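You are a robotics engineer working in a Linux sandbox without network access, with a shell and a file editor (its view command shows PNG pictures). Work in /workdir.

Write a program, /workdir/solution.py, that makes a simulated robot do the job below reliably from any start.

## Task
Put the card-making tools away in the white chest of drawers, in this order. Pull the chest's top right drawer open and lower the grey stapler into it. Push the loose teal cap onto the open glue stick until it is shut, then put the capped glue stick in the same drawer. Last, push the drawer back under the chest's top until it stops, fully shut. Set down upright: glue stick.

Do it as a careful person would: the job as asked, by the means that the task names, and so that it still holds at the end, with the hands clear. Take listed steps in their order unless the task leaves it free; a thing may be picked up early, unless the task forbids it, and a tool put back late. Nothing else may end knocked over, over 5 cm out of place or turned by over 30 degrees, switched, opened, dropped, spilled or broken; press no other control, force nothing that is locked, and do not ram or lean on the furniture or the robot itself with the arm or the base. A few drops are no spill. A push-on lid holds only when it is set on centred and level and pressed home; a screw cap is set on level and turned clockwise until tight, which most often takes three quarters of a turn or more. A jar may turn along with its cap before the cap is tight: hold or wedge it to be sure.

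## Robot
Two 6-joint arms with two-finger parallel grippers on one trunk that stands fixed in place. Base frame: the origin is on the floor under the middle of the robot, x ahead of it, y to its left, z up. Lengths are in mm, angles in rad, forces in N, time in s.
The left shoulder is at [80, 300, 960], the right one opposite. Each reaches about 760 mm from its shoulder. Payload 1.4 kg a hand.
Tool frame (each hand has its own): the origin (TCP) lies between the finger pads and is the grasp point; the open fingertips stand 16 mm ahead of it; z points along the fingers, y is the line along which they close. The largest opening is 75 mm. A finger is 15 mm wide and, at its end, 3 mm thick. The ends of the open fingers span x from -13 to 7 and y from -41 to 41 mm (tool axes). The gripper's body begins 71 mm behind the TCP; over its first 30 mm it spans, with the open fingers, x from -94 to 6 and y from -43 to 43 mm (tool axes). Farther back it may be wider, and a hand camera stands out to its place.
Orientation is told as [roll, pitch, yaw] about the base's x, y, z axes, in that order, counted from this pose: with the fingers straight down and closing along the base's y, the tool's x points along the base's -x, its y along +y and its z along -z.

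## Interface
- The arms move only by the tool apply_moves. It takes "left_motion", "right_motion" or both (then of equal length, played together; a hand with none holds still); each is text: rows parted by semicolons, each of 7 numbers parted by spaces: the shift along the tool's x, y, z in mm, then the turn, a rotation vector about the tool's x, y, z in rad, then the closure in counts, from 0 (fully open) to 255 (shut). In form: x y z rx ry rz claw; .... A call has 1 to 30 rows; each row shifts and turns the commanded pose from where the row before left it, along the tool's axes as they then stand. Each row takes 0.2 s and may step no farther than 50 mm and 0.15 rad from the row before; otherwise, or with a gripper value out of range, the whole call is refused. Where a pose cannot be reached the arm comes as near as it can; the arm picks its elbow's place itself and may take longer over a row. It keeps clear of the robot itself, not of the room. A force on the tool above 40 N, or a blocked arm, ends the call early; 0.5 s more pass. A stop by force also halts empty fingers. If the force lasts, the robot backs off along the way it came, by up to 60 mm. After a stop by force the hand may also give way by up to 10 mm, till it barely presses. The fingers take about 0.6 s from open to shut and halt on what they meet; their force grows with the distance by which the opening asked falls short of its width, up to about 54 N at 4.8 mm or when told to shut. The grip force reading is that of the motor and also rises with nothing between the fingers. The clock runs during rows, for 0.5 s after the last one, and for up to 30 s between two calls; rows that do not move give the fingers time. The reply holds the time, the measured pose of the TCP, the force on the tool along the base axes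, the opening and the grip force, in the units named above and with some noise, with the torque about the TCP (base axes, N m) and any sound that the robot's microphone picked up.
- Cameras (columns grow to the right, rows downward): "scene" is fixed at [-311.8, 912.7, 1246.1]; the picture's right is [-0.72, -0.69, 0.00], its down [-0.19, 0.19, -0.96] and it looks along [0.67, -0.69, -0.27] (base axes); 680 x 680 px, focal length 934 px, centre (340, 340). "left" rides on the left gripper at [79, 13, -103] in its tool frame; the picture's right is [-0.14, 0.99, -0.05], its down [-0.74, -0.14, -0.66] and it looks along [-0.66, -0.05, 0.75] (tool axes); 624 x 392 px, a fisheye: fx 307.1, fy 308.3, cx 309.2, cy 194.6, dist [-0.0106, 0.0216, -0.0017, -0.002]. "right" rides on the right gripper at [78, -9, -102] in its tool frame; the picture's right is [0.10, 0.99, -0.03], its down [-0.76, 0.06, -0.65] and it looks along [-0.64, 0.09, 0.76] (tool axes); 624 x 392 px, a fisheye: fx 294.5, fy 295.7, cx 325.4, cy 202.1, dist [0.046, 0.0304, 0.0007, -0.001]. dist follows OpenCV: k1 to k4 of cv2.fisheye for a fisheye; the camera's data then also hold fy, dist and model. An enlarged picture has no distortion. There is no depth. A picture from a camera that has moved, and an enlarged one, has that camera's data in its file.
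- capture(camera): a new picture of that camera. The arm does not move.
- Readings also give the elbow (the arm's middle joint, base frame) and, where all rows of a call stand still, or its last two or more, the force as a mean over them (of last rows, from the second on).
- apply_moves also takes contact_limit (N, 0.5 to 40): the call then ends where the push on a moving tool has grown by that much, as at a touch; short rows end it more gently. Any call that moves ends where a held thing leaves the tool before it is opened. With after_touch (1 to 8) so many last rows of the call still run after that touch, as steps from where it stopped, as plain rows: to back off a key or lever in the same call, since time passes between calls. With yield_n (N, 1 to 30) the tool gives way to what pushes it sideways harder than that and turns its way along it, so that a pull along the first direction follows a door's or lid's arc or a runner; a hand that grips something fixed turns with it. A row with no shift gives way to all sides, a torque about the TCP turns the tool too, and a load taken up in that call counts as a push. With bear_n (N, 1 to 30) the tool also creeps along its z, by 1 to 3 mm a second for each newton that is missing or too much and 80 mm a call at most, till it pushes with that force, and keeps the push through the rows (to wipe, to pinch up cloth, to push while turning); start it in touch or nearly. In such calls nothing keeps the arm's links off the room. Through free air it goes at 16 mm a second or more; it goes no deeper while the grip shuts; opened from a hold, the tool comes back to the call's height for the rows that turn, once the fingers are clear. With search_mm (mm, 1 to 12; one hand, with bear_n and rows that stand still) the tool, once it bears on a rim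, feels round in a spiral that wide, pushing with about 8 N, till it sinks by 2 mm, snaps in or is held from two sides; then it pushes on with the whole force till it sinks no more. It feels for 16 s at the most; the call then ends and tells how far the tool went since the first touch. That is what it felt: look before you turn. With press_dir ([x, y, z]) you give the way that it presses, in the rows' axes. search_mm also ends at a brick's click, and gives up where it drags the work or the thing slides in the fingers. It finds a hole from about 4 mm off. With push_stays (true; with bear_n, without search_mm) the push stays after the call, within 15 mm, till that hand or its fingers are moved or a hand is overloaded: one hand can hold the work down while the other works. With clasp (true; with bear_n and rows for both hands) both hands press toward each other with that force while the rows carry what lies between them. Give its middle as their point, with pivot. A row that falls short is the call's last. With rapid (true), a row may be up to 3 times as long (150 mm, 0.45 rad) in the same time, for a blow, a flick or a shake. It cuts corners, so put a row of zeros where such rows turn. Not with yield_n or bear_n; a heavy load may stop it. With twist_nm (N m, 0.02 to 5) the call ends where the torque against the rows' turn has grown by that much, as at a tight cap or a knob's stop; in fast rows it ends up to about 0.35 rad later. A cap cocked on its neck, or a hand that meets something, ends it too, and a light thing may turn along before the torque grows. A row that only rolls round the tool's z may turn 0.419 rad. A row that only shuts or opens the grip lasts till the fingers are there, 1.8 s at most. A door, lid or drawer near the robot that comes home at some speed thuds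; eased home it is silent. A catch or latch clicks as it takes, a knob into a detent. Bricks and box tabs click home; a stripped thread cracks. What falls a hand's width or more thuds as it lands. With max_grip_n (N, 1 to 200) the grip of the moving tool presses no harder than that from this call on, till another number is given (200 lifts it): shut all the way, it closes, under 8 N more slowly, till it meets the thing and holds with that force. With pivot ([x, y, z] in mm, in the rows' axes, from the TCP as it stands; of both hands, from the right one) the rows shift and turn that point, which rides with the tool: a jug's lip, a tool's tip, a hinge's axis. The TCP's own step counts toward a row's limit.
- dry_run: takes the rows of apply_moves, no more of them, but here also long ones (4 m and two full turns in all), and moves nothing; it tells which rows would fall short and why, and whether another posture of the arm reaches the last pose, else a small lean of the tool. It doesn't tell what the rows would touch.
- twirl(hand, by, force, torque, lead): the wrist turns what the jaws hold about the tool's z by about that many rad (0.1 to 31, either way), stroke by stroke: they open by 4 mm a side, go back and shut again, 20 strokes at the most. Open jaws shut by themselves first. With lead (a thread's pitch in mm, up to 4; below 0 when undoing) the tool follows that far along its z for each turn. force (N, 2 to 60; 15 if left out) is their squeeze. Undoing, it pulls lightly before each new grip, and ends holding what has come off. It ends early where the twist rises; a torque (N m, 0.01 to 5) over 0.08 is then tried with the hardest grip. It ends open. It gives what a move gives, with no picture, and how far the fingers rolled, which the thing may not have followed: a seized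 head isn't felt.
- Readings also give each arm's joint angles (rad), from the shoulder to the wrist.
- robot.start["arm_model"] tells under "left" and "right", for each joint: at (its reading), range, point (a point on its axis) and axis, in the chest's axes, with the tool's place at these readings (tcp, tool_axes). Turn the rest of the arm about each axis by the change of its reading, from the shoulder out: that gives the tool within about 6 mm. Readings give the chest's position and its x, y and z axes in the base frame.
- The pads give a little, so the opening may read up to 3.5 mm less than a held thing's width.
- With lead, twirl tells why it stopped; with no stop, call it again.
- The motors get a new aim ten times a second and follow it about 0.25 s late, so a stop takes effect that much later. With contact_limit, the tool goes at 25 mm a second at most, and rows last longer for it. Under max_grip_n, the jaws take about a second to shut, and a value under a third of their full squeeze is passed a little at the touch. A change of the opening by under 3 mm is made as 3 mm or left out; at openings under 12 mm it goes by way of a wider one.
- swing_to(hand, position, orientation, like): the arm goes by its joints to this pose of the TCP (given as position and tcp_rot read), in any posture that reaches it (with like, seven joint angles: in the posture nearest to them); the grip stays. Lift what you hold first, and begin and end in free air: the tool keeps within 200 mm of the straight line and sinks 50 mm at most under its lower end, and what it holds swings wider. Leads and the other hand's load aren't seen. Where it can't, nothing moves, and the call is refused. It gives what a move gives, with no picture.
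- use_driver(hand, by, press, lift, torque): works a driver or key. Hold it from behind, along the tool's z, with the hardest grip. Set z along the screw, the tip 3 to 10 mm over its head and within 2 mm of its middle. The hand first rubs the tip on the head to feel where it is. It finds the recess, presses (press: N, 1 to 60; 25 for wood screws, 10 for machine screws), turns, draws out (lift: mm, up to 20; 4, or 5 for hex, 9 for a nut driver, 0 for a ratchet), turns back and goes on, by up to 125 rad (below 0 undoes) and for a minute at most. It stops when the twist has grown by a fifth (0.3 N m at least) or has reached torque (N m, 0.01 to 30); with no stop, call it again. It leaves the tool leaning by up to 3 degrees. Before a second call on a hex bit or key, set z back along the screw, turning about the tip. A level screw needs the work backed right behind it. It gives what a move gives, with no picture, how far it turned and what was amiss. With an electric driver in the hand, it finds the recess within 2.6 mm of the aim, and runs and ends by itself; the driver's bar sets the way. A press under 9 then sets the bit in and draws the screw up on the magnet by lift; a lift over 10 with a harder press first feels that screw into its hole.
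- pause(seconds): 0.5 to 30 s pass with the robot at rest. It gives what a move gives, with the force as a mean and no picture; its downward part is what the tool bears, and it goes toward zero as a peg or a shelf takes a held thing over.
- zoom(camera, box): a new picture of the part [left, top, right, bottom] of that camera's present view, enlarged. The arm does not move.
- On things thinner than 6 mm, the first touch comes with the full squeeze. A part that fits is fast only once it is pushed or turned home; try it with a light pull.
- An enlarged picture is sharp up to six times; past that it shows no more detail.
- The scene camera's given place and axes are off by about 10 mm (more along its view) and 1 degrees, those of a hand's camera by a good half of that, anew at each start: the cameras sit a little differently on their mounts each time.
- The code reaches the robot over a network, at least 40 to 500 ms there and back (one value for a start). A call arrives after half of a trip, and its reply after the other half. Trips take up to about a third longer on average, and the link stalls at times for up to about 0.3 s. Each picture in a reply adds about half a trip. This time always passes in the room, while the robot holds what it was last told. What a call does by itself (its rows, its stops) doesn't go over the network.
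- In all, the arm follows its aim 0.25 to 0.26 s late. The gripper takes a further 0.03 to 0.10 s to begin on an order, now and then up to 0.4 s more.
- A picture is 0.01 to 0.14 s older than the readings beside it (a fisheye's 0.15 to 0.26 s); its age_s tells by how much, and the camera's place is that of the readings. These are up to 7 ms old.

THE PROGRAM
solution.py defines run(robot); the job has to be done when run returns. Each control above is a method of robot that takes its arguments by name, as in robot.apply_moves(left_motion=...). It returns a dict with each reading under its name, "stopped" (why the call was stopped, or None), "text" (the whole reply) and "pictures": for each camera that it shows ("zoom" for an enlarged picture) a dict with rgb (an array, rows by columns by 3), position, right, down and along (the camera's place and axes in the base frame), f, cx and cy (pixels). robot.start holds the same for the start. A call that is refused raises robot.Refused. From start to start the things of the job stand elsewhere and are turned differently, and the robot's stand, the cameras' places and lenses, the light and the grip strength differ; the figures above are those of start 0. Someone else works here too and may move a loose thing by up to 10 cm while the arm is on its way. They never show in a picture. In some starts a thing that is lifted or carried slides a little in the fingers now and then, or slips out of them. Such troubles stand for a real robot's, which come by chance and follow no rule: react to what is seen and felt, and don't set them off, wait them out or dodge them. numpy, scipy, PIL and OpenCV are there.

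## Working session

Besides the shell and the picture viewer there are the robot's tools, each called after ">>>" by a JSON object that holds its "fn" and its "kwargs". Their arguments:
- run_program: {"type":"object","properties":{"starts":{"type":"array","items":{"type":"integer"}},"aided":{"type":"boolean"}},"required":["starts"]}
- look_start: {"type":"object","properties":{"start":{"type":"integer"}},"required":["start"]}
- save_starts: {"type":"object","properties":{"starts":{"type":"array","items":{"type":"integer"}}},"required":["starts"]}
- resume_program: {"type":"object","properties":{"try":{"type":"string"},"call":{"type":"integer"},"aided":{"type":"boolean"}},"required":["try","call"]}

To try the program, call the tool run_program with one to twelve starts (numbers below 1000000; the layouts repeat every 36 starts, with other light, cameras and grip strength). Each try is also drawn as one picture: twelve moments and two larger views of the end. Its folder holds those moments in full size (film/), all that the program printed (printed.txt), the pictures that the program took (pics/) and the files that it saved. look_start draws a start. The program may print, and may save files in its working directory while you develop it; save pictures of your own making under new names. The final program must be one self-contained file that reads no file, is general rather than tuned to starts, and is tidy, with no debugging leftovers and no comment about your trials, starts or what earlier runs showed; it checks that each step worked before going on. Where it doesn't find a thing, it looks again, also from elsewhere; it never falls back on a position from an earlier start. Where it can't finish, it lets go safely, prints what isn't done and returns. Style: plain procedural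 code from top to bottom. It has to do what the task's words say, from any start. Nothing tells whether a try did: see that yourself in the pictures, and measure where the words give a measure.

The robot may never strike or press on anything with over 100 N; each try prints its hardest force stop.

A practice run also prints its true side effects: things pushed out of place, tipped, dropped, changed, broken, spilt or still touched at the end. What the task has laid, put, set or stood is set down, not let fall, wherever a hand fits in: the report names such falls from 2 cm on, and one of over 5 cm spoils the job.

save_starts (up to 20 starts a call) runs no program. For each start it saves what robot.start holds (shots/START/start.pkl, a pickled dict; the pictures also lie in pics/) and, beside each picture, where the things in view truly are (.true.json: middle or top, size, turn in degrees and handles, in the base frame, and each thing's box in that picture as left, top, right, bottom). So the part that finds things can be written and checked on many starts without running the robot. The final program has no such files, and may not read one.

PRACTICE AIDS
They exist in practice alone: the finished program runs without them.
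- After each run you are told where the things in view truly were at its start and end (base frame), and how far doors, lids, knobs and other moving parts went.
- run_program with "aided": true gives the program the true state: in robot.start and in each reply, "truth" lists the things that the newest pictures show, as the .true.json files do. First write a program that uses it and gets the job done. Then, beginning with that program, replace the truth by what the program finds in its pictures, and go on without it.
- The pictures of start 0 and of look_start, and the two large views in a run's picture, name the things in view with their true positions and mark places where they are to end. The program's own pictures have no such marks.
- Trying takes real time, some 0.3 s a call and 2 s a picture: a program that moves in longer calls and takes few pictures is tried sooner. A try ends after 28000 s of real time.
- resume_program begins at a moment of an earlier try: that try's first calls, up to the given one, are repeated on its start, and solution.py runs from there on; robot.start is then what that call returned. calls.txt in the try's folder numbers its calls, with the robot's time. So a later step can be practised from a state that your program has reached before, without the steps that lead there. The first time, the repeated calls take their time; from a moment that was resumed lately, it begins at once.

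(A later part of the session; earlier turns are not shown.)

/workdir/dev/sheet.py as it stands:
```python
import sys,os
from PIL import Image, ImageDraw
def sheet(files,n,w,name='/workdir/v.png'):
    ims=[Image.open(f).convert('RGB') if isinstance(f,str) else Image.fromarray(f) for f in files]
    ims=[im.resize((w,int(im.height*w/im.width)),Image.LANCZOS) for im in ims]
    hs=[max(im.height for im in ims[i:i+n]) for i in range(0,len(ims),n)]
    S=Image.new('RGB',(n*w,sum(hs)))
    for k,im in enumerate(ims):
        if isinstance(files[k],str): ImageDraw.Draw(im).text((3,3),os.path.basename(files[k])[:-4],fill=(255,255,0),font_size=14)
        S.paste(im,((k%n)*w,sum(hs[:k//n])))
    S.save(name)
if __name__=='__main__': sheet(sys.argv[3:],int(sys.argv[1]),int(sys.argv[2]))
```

>>> {"fn": "run_program", "kwargs": {"starts": [158,159,160,161,162,163,164,165,166,167,168,169]}}

```text
start 158: the program ran to its end; ended at 452 s after 240 calls; force stops 0; side effects: none; picture: runs/030_start158/film.png
truly, at the start (base frame, mm): top right craft chest drawer middle [742.0, 277.0, 709.0], slid to 0.0 (shut 0.0, open 333.0); stapler middle [527.0, 391.0, 848.0], turned 82.0 degrees; glue stick middle [401.0, 418.0, 878.0], turned -16.0 degrees; glue stick cap middle [335.0, 503.0, 850.0], turned -51.0 degrees; stapler arm middle [527.0, 392.0, 873.0], turned to -0.0 degrees (shut 0.0, open 9.0); dye pump middle [198.0, 668.0, 926.0], slid to -0.0 (shut 0.0, open 13.0); paper offcut middle [58.0, 485.0, 772.0], its own corners [[22.0, 436.0, 772.0], [111.0, 516.0, 772.0], [94.0, 535.0, 772.0], [6.0, 454.0, 772.0]], 100% lying open; walnut dye bottle middle [210.0, 673.0, 833.0], turned -69.0 degrees; top left craft chest drawer middle [475.0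, 515.0, 709.0], slid to 0.0 (shut 0.0, open 333.0); card blank middle [48.0, 609.0, 772.0], its own corners [[-26.0, 612.0, 772.0], [69.0, 538.0, 772.0], [121.0, 605.0, 772.0], [26.0, 679.0, 772.0]], 100% lying open; tea bag pocket middle [-37.0, 536.0, 772.0], its own corners [[-48.0, 486.0, 772.0], [15.0, 535.0, 772.0], [-26.0, 587.0, 772.0], [-88.0, 538.0, 772.0]], 100% lying open
truly, at the end (base frame, mm): top right craft chest drawer middle [742.0, 277.0, 709.0], slid to -0.0 (shut 0.0, open 333.0); stapler middle [782.0, 241.0, 695.0], turned -16.0 degrees; glue stick middle [640.0, 313.0, 721.0], turned -74.0 degrees; dye pump middle [198.0, 668.0, 926.0], slid to -0.0 (shut 0.0, open 13.0); paper offcut middle [58.0, 485.0, 772.0], its own corners [[22.0, 436.0, 772.0], [111.0, 516.0, 772.0], [94.0, 535.0, 772.0], [6.0, 454.0, 772.0]], 100% lying open; top left craft chest drawer middle [475.0, 515.0, 709.0], slid to 0.0 (shut 0.0, open 333.0)
truly, parts that move: top right craft chest drawer slides from 0 (shut) to 333 (open) mm: 0 at the start, 0 to 231.6 on the way, -0 at the end; stapler arm turns from 0 (shut) to 9 (open) degrees: -0 at the start, -0 to -0 on the way, -0 at the end; dye pump slides from 0 (shut) to 13 (open) mm: -0 at the start, -0 to -0 on the way, -0 at the end; top left craft chest drawer slides from 0 (shut) to 333 (open) mm: 0 at the start, 0 to 0 on the way, 0 at the end; swirl folder flap turns from 0 (shut) to 178 (open) degrees: 0.2 at the start, 0.2 to 0.2 on the way, 0.2 at the end; hole punch lever turns from 0 (shut) to 16 (open) degrees: -0 at the start, -0 to -0 on the way, -0 at the end; second right craft chest drawer slides from 0 (shut) to 333 (open) mm: 0 at the start, 0 to 0 on the way, 0 at the end; third right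 craft chest drawer slides from 0 (shut) to 333 (open) mm: 0 at the start, 0 to 0 on the way, 0 at the end

start 159: the program ran to its end; ended at 582 s after 290 calls; force stops 0; side effects: none; picture: runs/030_start159/film.png
truly, at the start (base frame, mm): top right craft chest drawer middle [442.0, -842.0, 722.0], slid to 0.0 (shut 0.0, open 333.0); stapler middle [590.0, -607.0, 860.0], turned -159.0 degrees; glue stick middle [659.0, -522.0, 889.0], turned 113.0 degrees; dish cloth middle [473.0, -872.0, 845.0], its own corners [[448.0, -651.0, 845.0], [260.0, -888.0, 846.0], [494.0, -1082.0, 845.0], [682.0, -845.0, 847.0]], 100% lying open; stapler arm middle [588.0, -607.0, 885.0], turned to -0.0 degrees (shut 0.0, open 9.0)
truly, at the end (base frame, mm): top right craft chest drawer middle [442.0, -842.0, 722.0], slid to -0.0 (shut 0.0, open 333.0); stapler middle [406.0, -879.0, 707.0], turned 71.0 degrees; glue stick middle [334.0, -897.0, 733.0], turned 17.0 degrees
truly, parts that move: top right craft chest drawer slides from 0 (shut) to 333 (open) mm: 0 at the start, 0 to 206.4 on the way, -0 at the end; stapler arm turns from 0 (shut) to 9 (open) degrees: -0 at the start, -0 to -0 on the way, -0 at the end; second right craft chest drawer slides from 0 (shut) to 333 (open) mm: 0 at the start, 0 to 0 on the way, 0 at the end; top left craft chest drawer slides from 0 (shut) to 333 (open) mm: 0 at the start, 0 to 0 on the way, 0 at the end; third right craft chest drawer slides from 0 (shut) to 333 (open) mm: 0 at the start, 0 to 0 on the way, 0 at the end; wave folder flap turns from 0 (shut) to 178 (open) degrees: -0 at the start, -0 to -0 on the way, -0 at the end; brick folder flap turns from 0 (shut) to 178 (open) degrees: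 -0 at the start, -0 to -0 on the way, -0 at the end; hole punch lever turns from 0 (shut) to 16 (open) degrees: -0 at the start, -0 to -0 on the way, -0 at the end

start 160: the program ran to its end; ended at 434 s after 243 calls; force stops 0; side effects: none; picture: runs/030_start160/film.png
truly, at the start (base frame, mm): top right craft chest drawer middle [706.0, 281.0, 716.0], slid to 0.0 (shut 0.0, open 333.0); stapler middle [448.0, 480.0, 855.0], turned -166.0 degrees; glue stick middle [309.0, 493.0, 886.0], turned 51.0 degrees; stapler arm middle [447.0, 480.0, 880.0], turned to -0.0 degrees (shut 0.0, open 9.0); glue stick cap middle [322.0, 538.0, 857.0], turned -5.0 degrees; top left craft chest drawer middle [460.0, 541.0, 716.0], slid to 0.0 (shut 0.0, open 333.0); dish cloth middle [739.0, 309.0, 839.0], its own corners [[517.0, 306.0, 840.0], [735.0, 95.0, 840.0], [950.0, 310.0, 840.0], [732.0, 520.0, 841.0]], 100% lying open; hole punch lever middle [682.0, 553.0, 896.0], turned to -0.0 degrees (shut 0.0, open 16.0); hole punch middle [690.0, 560.0, 857.0], turned -47.0 degrees; second left craft chest drawer middle [460.0, 541.0, 543.0], slid to 0.0 (shut 0.0, open 333.0)
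truly, at the end (base frame, mm): top right craft chest drawer middle [706.0, 281.0, 716.0], slid to -0.0 (shut 0.0, open 333.0); stapler middle [688.0, 247.0, 702.0], turned 155.0 degrees; glue stick middle [621.0, 325.0, 729.0], turned -28.0 degrees; glue stick cap middle [621.0, 325.0, 766.0], turned -92.0 degrees; top left craft chest drawer middle [460.0, 541.0, 716.0], slid to 0.0 (shut 0.0, open 333.0)
truly, parts that move: top right craft chest drawer slides from 0 (shut) to 333 (open) mm: 0 at the start, 0 to 229.8 on the way, -0 at the end; stapler arm turns from 0 (shut) to 9 (open) degrees: -0 at the start, -0 to -0 on the way, -0 at the end; top left craft chest drawer slides from 0 (shut) to 333 (open) mm: 0 at the start, 0 to 0 on the way, 0 at the end; hole punch lever turns from 0 (shut) to 16 (open) degrees: -0 at the start, -0 to -0 on the way, -0 at the end; second left craft chest drawer slides from 0 (shut) to 333 (open) mm: 0 at the start, 0 to 0 on the way, 0 at the end; dye pump slides from 0 (shut) to 13 (open) mm: -0 at the start, -0 to -0 on the way, -0 at the end; second right craft chest drawer slides from 0 (shut) to 333 (open) mm: 0 at the start, 0 to 0 on the way, 0 at the end; third right craft chest drawer slides from 0 (shut) to 333 (open) mm: 0 at the start, 0 to 0 on the way, 0 at the end

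start 161: the program ran to its end; ended at 442 s after 259 calls; force stops 0; side effects: none; picture: runs/030_start161/film.png
truly, at the start (base frame, mm): top right craft chest drawer middle [369.0, -825.0, 726.0], slid to 0.0 (shut 0.0, open 333.0); stapler middle [440.0, -626.0, 865.0], turned 124.0 degrees; glue stick middle [565.0, -558.0, 894.0], turned -57.0 degrees; stapler arm middle [439.0, -625.0, 890.0], turned to -0.0 degrees (shut 0.0, open 9.0); dish cloth middle [398.0, -857.0, 849.0], its own corners [[388.0, -635.0, 850.0], [185.0, -859.0, 850.0], [406.0, -1068.0, 850.0], [609.0, -844.0, 851.0]], 100% lying open
truly, at the end (base frame, mm): top right craft chest drawer middle [369.0, -825.0, 726.0], slid to -0.0 (shut 0.0, open 333.0); glue stick middle [250.0, -863.0, 738.0], turned -150.0 degrees
truly, parts that move: top right craft chest drawer slides from 0 (shut) to 333 (open) mm: 0 at the start, 0 to 207.7 on the way, -0 at the end; stapler arm turns from 0 (shut) to 9 (open) degrees: -0 at the start, -0 to -0 on the way, -0 at the end; second right craft chest drawer slides from 0 (shut) to 333 (open) mm: 0 at the start, 0 to 0 on the way, 0 at the end; top left craft chest drawer slides from 0 (shut) to 333 (open) mm: 0 at the start, 0 to 0 on the way, 0 at the end; third right craft chest drawer slides from 0 (shut) to 333 (open) mm: 0 at the start, 0 to 0 on the way, 0 at the end; wave folder flap turns from 0 (shut) to 178 (open) degrees: -0 at the start, -0 to -0 on the way, -0 at the end; brick folder flap turns from 0 (shut) to 178 (open) degrees: -0 at the start, -0 to -0 on the way, -0 at the end; hole punch lever turns from 0 (shut) to 16 (open) degrees: -0 at the start, -0 to -0 on the way, -0 at the end

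start 162: the program ran to its end; ended at 480 s after 274 calls; force stops 0; side effects: none; picture: runs/030_start162/film.png
truly, at the start (base frame, mm): top right craft chest drawer middle [400.0, -871.0, 720.0], slid to 0.0 (shut 0.0, open 333.0); stapler middle [527.0, -623.0, 858.0], turned -95.0 degrees; glue stick middle [677.0, -454.0, 888.0], turned -49.0 degrees; dish cloth middle [430.0, -901.0, 843.0], its own corners [[412.0, -680.0, 843.0], [216.0, -911.0, 844.0], [444.0, -1112.0, 843.0], [640.0, -881.0, 845.0]], 100% lying open; stapler arm middle [527.0, -624.0, 883.0], turned to -0.0 degrees (shut 0.0, open 9.0)
truly, at the end (base frame, mm): top right craft chest drawer middle [400.0, -871.0, 720.0], slid to -0.0 (shut 0.0, open 333.0); glue stick middle [284.0, -908.0, 732.0], turned -157.0 degrees
truly, parts that move: top right craft chest drawer slides from 0 (shut) to 333 (open) mm: 0 at the start, 0 to 208 on the way, -0 at the end; stapler arm turns from 0 (shut) to 9 (open) degrees: -0 at the start, -0 to -0 on the way, -0 at the end; second right craft chest drawer slides from 0 (shut) to 333 (open) mm: 0 at the start, 0 to 0 on the way, 0 at the end; top left craft chest drawer slides from 0 (shut) to 333 (open) mm: 0 at the start, 0 to 0 on the way, 0 at the end; third right craft chest drawer slides from 0 (shut) to 333 (open) mm: 0 at the start, 0 to 0 on the way, 0 at the end; brick folder flap turns from 0 (shut) to 178 (open) degrees: -0 at the start, -0 to -0 on the way, -0 at the end; wave folder flap turns from 0 (shut) to 178 (open) degrees: -0 at the start, -0 to -0 on the way, -0 at the end; hole punch lever turns from 0 (shut) to 16 (open) degrees: -0 at the start, -0 to -0 on the way, -0 at the end

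start 163: the program ran to its end; ended at 390 s after 215 calls; force stops 0; side effects: none; picture: runs/030_start163/film.png
truly, at the start (base frame, mm): top right craft chest drawer middle [702.0, 325.0, 714.0], slid to 0.0 (shut 0.0, open 333.0); stapler middle [525.0, 456.0, 852.0], turned -112.0 degrees; glue stick middle [413.0, 510.0, 884.0], turned -30.0 degrees; stapler arm middle [524.0, 455.0, 878.0], turned to -0.0 degrees (shut 0.0, open 9.0); glue stick cap middle [327.0, 582.0, 855.0], turned -36.0 degrees; top left craft chest drawer middle [456.0, 585.0, 714.0], slid to 0.0 (shut 0.0, open 333.0)
truly, at the end (base frame, mm): top right craft chest drawer middle [702.0, 325.0, 714.0], slid to -0.0 (shut 0.0, open 333.0); stapler middle [715.0, 299.0, 699.0], turned 161.0 degrees; glue stick middle [690.0, 250.0, 731.0], turned -36.0 degrees; top left craft chest drawer middle [456.0, 585.0, 714.0], slid to 0.0 (shut 0.0, open 333.0)
truly, parts that move: top right craft chest drawer slides from 0 (shut) to 333 (open) mm: 0 at the start, 0 to 234.5 on the way, -0 at the end; stapler arm turns from 0 (shut) to 9 (open) degrees: -0 at the start, -0 to -0 on the way, -0 at the end; top left craft chest drawer slides from 0 (shut) to 333 (open) mm: 0 at the start, 0 to 0 on the way, 0 at the end; dye pump slides from 0 (shut) to 13 (open) mm: -0 at the start, -0 to -0 on the way, -0 at the end; hole punch lever turns from 0 (shut) to 16 (open) degrees: -0 at the start, -0 to -0 on the way, -0 at the end; second right craft chest drawer slides from 0 (shut) to 333 (open) mm: 0 at the start, 0 to 0 on the way, 0 at the end; third right craft chest drawer slides from 0 (shut) to 333 (open) mm: 0 at the start, 0 to 0 on the way, 0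 at the end; brick folder flap turns from 0 (shut) to 178 (open) degrees: -0 at the start, -0 to -0 on the way, -0 at the end

start 164: the program ran to its end; ended at 452 s after 256 calls; force stops 0; side effects: none; picture: runs/030_start164/film.png
truly, at the start (base frame, mm): top right craft chest drawer middle [386.0, -863.0, 722.0], slid to 0.0 (shut 0.0, open 333.0); stapler middle [543.0, -617.0, 860.0], turned 52.0 degrees; glue stick middle [671.0, -526.0, 891.0], turned -10.0 degrees; dish cloth middle [417.0, -892.0, 845.0], its own corners [[393.0, -672.0, 845.0], [203.0, -908.0, 846.0], [437.0, -1102.0, 845.0], [626.0, -866.0, 847.0]], 100% lying open; tea bag pocket middle [704.0, 1.0, 784.0], its own corners [[695.0, 52.0, 784.0], [656.0, -18.0, 784.0], [714.0, -50.0, 784.0], [753.0, 19.0, 784.0]], 100% lying open
truly, at the end (base frame, mm): top right craft chest drawer middle [386.0, -863.0, 722.0], slid to 0.0 (shut 0.0, open 333.0); stapler middle [357.0, -904.0, 707.0], turned -103.0 degrees; glue stick middle [315.0, -851.0, 738.0], turned -40.0 degrees
truly, parts that move: top right craft chest drawer slides from 0 (shut) to 333 (open) mm: 0 at the start, 0 to 220.3 on the way, 0 at the end; stapler arm turns from 0 (shut) to 9 (open) degrees: -0 at the start, -0 to -0 on the way, -0 at the end; dye pump slides from 0 (shut) to 13 (open) mm: -0 at the start, -0 to -0 on the way, -0 at the end; second right craft chest drawer slides from 0 (shut) to 333 (open) mm: 0 at the start, 0 to 0 on the way, 0 at the end; top left craft chest drawer slides from 0 (shut) to 333 (open) mm: 0 at the start, 0 to 0 on the way, 0 at the end; third right craft chest drawer slides from 0 (shut) to 333 (open) mm: 0 at the start, 0 to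 0 on the way, 0 at the end; brick folder flap turns from 0 (shut) to 178 (open) degrees: -0 at the start, -0 to -0 on the way, -0 at the end; wave folder flap turns from 0 (shut) to 178 (open) degrees: -0 at the start, -0 to -0 on the way, -0 at the end

start 165: the program ran to its end; ended at 555 s after 282 calls; force stops 0; side effects: none; picture: runs/030_start165/film.png
truly, at the start (base frame, mm): top right craft chest drawer middle [451.0, -861.0, 722.0], slid to 0.0 (shut 0.0, open 333.0); stapler middle [504.0, -595.0, 861.0], turned -129.0 degrees; glue stick middle [533.0, -636.0, 887.0], turned -161.0 degrees; stapler arm middle [503.0, -597.0, 886.0], turned to -0.0 degrees (shut 0.0, open 9.0); dish cloth middle [482.0, -890.0, 845.0], its own corners [[452.0, -670.0, 846.0], [270.0, -913.0, 846.0], [510.0, -1100.0, 845.0], [691.0, -858.0, 847.0]], 100% lying open
truly, at the end (base frame, mm): top right craft chest drawer middle [451.0, -861.0, 722.0], slid to -0.0 (shut 0.0, open 333.0); glue stick middle [346.0, -917.0, 731.0], turned 110.0 degrees
truly, parts that move: top right craft chest drawer slides from 0 (shut) to 333 (open) mm: 0 at the start, 0 to 219.8 on the way, -0 at the end; stapler arm turns from 0 (shut) to 9 (open) degrees: -0 at the start, -0 to 0.1 on the way, -0 at the end; second right craft chest drawer slides from 0 (shut) to 333 (open) mm: 0 at the start, 0 to 0 on the way, 0 at the end; top left craft chest drawer slides from 0 (shut) to 333 (open) mm: 0 at the start, 0 to 0 on the way, 0 at the end; third right craft chest drawer slides from 0 (shut) to 333 (open) mm: 0 at the start, 0 to 0 on the way, 0 at the end; brick folder flap turns from 0 (shut) to 178 (open) degrees: -0 at the start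, -0 to -0 on the way, -0 at the end; wave folder flap turns from 0 (shut) to 178 (open) degrees: -0 at the start, -0 to -0 on the way, -0 at the end; hole punch lever turns from 0 (shut) to 16 (open) degrees: -0 at the start, -0 to -0 on the way, -0 at the end

start 166: the program ran to its end; ended at 394 s after 242 calls; force stops 0; side effects: none; picture: runs/030_start166/film.png
truly, at the start (base frame, mm): top right craft chest drawer middle [648.0, 276.0, 711.0], slid to 0.0 (shut 0.0, open 333.0); stapler middle [380.0, 396.0, 850.0], turned -18.0 degrees; glue stick middle [453.0, 485.0, 876.0], turned 109.0 degrees; stapler arm middle [381.0, 396.0, 875.0], turned to -0.0 degrees (shut 0.0, open 9.0); glue stick cap middle [250.0, 515.0, 850.0], turned -55.0 degrees; dish cloth middle [680.0, 305.0, 834.0], its own corners [[458.0, 294.0, 835.0], [682.0, 91.0, 835.0], [891.0, 313.0, 834.0], [666.0, 515.0, 836.0]], 100% lying open; top left craft chest drawer middle [394.0, 527.0, 711.0], slid to 0.0 (shut 0.0, open 333.0); hole punch lever middle [615.0, 547.0, 890.0], turned to -0.0 degrees (shut 0.0, open 16.0); hole punch middle [623.0, 554.0, 852.0], turned -45.0 degrees; second left craft chest drawer middle [394.0, 527.0, 538.0], slid to 0.0 (shut 0.0, open 333.0); second right craft chest drawer middle [648.0, 276.0, 538.0], slid to 0.0 (shut 0.0, open 333.0)
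truly, at the end (base frame, mm): top right craft chest drawer middle [648.0, 276.0, 711.0], slid to -0.0 (shut 0.0, open 333.0); stapler middle [623.0, 252.0, 696.0], turned -22.0 degrees; glue stick middle [578.0, 340.0, 720.0], turned 48.0 degrees; glue stick cap middle [578.0, 340.0, 753.0], turned -147.0 degrees; top left craft chest drawer middle [394.0, 527.0, 711.0], slid to 0.0 (shut 0.0, open 333.0); hole punch lever middle [615.0, 547.0, 890.0], turned to -0.0 degrees (shut 0.0, open 16.0); dish cloth middle [680.0, 305.0, 834.0], its own corners [[458.0, 294.0, 835.0], [682.0, 91.0, 835.0], [891.0, 313.0, 834.0], [666.0, 515.0, 836.0]], 100% lying open
truly, parts that move: top right craft chest drawer slides from 0 (shut) to 333 (open) mm: 0 at the start, 0 to 225.3 on the way, -0 at the end; stapler arm turns from 0 (shut) to 9 (open) degrees: -0 at the start, -0 to -0 on the way, -0 at the end; top left craft chest drawer slides from 0 (shut) to 333 (open) mm: 0 at the start, 0 to 0 on the way, 0 at the end; hole punch lever turns from 0 (shut) to 16 (open) degrees: -0 at the start, -0 to -0 on the way, -0 at the end; second left craft chest drawer slides from 0 (shut) to 333 (open) mm: 0 at the start, 0 to 0 on the way, 0 at the end; second right craft chest drawer slides from 0 (shut) to 333 (open) mm: 0 at the start, 0 to 0 on the way, 0 at the end; dye pump slides from 0 (shut) to 13 (open) mm: -0 at the start, -0 to -0 on the way, -0 at the end; third right craft chest drawer slides from 0 (shut) to 333 (open) mm: 0 at the start, 0 to 0 on the way, 0 at the end

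start 167: the program ran to its end; ended at 490 s after 262 calls; force stops 0; side effects: none; picture: runs/030_start167/film.png
truly, at the start (base frame, mm): top right craft chest drawer middle [343.0, -872.0, 726.0], slid to 0.0 (shut 0.0, open 333.0); stapler middle [560.0, -665.0, 864.0], turned 161.0 degrees; glue stick middle [553.0, -557.0, 893.0], turned 118.0 degrees; dish cloth middle [371.0, -904.0, 849.0], its own corners [[366.0, -682.0, 849.0], [158.0, -903.0, 850.0], [375.0, -1115.0, 849.0], [582.0, -896.0, 851.0]], 100% lying open
truly, at the end (base frame, mm): top right craft chest drawer middle [343.0, -872.0, 726.0], slid to -0.0 (shut 0.0, open 333.0); stapler middle [310.0, -906.0, 711.0], turned 68.0 degrees; glue stick middle [343.0, -804.0, 740.0], turned 108.0 degrees
truly, parts that move: top right craft chest drawer slides from 0 (shut) to 333 (open) mm: 0 at the start, 0 to 208.7 on the way, -0 at the end; dye pump slides from 0 (shut) to 13 (open) mm: -0 at the start, -0 to -0 on the way, -0 at the end; stapler arm turns from 0 (shut) to 9 (open) degrees: -0 at the start, -0 to -0 on the way, -0 at the end; second right craft chest drawer slides from 0 (shut) to 333 (open) mm: 0 at the start, 0 to 0 on the way, 0 at the end; top left craft chest drawer slides from 0 (shut) to 333 (open) mm: 0 at the start, 0 to 0 on the way, 0 at the end; third right craft chest drawer slides from 0 (shut) to 333 (open) mm: 0 at the start, 0 to 0 on the way, 0 at the end; brick folder flap turns from 0 (shut) to 178 (open) degrees: -0 at the start, -0 to -0 on the way, -0 at the end; wave folder flap turns from 0 (shut) to 178 (open) degrees: -0 at the start, -0 to -0 on the way, -0 at the end

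start 168: the program ran to its end; ended at 416 s after 257 calls; force stops 0; side effects: none; picture: runs/030_start168/film.png
truly, at the start (base frame, mm): top right craft chest drawer middle [702.0, 267.0, 715.0], slid to 0.0 (shut 0.0, open 333.0); stapler middle [512.0, 397.0, 854.0], turned -104.0 degrees; glue stick middle [398.0, 591.0, 881.0], turned 3.0 degrees; stapler arm middle [512.0, 396.0, 879.0], turned to -0.0 degrees (shut 0.0, open 9.0); glue stick cap middle [330.0, 524.0, 855.0], turned -31.0 degrees; top left craft chest drawer middle [455.0, 526.0, 715.0], slid to 0.0 (shut 0.0, open 333.0); dish cloth middle [734.0, 295.0, 838.0], its own corners [[512.0, 291.0, 839.0], [731.0, 82.0, 839.0], [945.0, 297.0, 839.0], [727.0, 506.0, 840.0]], 100% lying open; hole punch lever middle [677.0, 539.0, 896.0], turned to -0.0 degrees (shut 0.0, open 16.0); hole punch middle [685.0, 546.0, 857.0], turned -46.0 degrees; second left craft chest drawer middle [455.0, 526.0, 542.0], slid to 0.0 (shut 0.0, open 333.0); dye pump middle [189.0, 678.0, 932.0], slid to -0.0 (shut 0.0, open 13.0); paper offcut middle [37.0, 530.0, 778.0], its own corners [[-3.0, 484.0, 778.0], [92.0, 557.0, 778.0], [77.0, 577.0, 778.0], [-18.0, 503.0, 778.0]], 100% lying open; walnut dye bottle middle [194.0, 691.0, 839.0], turned -21.0 degrees
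truly, at the end (base frame, mm): top right craft chest drawer middle [702.0, 267.0, 715.0], slid to -0.0 (shut 0.0, open 333.0); stapler middle [724.0, 239.0, 701.0], turned 161.0 degrees; glue stick middle [616.0, 311.0, 725.0], turned -82.0 degrees; dye pump middle [189.0, 678.0, 932.0], slid to -0.0 (shut 0.0, open 13.0); glue stick cap middle [616.0, 311.0, 759.0], turned -115.0 degrees; top left craft chest drawer middle [455.0, 526.0, 715.0], slid to 0.0 (shut 0.0, open 333.0); paper offcut middle [37.0, 530.0, 778.0], its own corners [[-3.0, 484.0, 778.0], [92.0, 557.0, 778.0], [77.0, 577.0, 778.0], [-18.0, 503.0, 778.0]], 100% lying open
truly, parts that move: top right craft chest drawer slides from 0 (shut) to 333 (open) mm: 0 at the start, 0 to 231.6 on the way, -0 at the end; stapler arm turns from 0 (shut) to 9 (open) degrees: -0 at the start, -0 to -0 on the way, -0 at the end; top left craft chest drawer slides from 0 (shut) to 333 (open) mm: 0 at the start, 0 to 0 on the way, 0 at the end; hole punch lever turns from 0 (shut) to 16 (open) degrees: -0 at the start, -0 to -0 on the way, -0 at the end; second left craft chest drawer slides from 0 (shut) to 333 (open) mm: 0 at the start, 0 to 0 on the way, 0 at the end; dye pump slides from 0 (shut) to 13 (open) mm: -0 at the start, -0 to -0 on the way, -0 at the end; second right craft chest drawer slides from 0 (shut) to 333 (open) mm: 0 at the start, 0 to 0 on the way, 0 at the end; third right craft chest drawer slides from 0 (shut) to 333 (open) mm: 0 at the start, 0 to 0 on the way, 0 at the end

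start 169: the program ran to its end; ended at 477 s after 274 calls; force stops 0; side effects: none; picture: runs/030_start169/film.png
truly, at the start (base frame, mm): top right craft chest drawer middle [440.0, 840.0, 722.0], slid to 0.0 (shut 0.0, open 333.0); stapler middle [179.0, 756.0, 860.0], turned -52.0 degrees; glue stick middle [37.0, 764.0, 887.0], turned 123.0 degrees; stapler arm middle [180.0, 755.0, 885.0], turned to -0.0 degrees (shut 0.0, open 9.0); glue stick cap middle [-10.0, 770.0, 861.0], turned 37.0 degrees; top left craft chest drawer middle [82.0, 853.0, 722.0], slid to 0.0 (shut 0.0, open 333.0); dish cloth middle [444.0, 883.0, 845.0], its own corners [[287.0, 725.0, 845.0], [590.0, 727.0, 846.0], [594.0, 1031.0, 845.0], [291.0, 1029.0, 847.0]], 100% lying open; second left craft chest drawer middle [82.0, 853.0, 549.0], slid to 0.0 (shut 0.0, open 333.0); paper offcut middle [-220.0, 564.0, 785.0], its own corners [[-216.0, 503.0, 785.0], [-199.0, 622.0, 785.0], [-224.0, 625.0, 785.0], [-241.0, 507.0, 785.0]], 100% lying open
truly, at the end (base frame, mm): top right craft chest drawer middle [440.0, 840.0, 722.0], slid to -0.0 (shut 0.0, open 333.0); stapler middle [447.0, 827.0, 707.0], turned -155.0 degrees; glue stick middle [339.0, 843.0, 730.0], turned 33.0 degrees
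truly, parts that move: top right craft chest drawer slides from 0 (shut) to 333 (open) mm: 0 at the start, 0 to 235.2 on the way, -0 at the end; stapler arm turns from 0 (shut) to 9 (open) degrees: -0 at the start, -0 to -0 on the way, -0 at the end; top left craft chest drawer slides from 0 (shut) to 333 (open) mm: 0 at the start, 0 to 0 on the way, 0 at the end; second left craft chest drawer slides from 0 (shut) to 333 (open) mm: 0 at the start, 0 to 0 on the way, 0 at the end; dye pump slides from 0 (shut) to 13 (open) mm: -0 at the start, -0 to -0 on the way, -0 at the end; second right craft chest drawer slides from 0 (shut) to 333 (open) mm: 0 at the start, 0 to 0 on the way, 0 at the end; third right craft chest drawer slides from 0 (shut) to 333 (open) mm: 0 at the start, 0 to 0 on the way, 0 at the end; brick folder flap turns from 0 (shut) to 178 (open) degrees: -0 at the start, -0 to -0 on the way, -0 at the end
```

```bash
cd /workdir/dev && cat > t50.py <<'EOF'
import glob,sys,numpy as np
from PIL import Image,ImageDraw
from sheet import sheet
A,B=[],[]
for d in sorted(glob.glob('/workdir/runs/%s_start*'%sys.argv[1])):
    z=sorted(glob.glob(d+'/pics/*_zoom.png'))
    if not z: continue
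    h=sorted(f for f in glob.glob(d+'/pics/*.png') if 'zoom' not in f)
    im=Image.open(z[-1]).convert('RGB').rotate(180);w=im.width;im=im.crop((w*.2,0,w*.8,im.height));ImageDraw.Draw(im).text((3,3),d[-3:],fill=(255,255,0),font_size=40);A.append(np.array(im))
    im=Image.open(h[-3]).convert('RGB');ImageDraw.Draw(im).text((3,3),d[-3:],fill=(255,255,0),font_size=30);B.append(np.clip(np.array(im)*1.3,0,255).astype(np.uint8))
sheet(A,6,200,'/workdir/v.png');sheet(B,4,360,'/workdir/v2.png')
EOF
python t50.py 030; cat ../runs/030_start*/printed.txt
```

```text
(no output)
```

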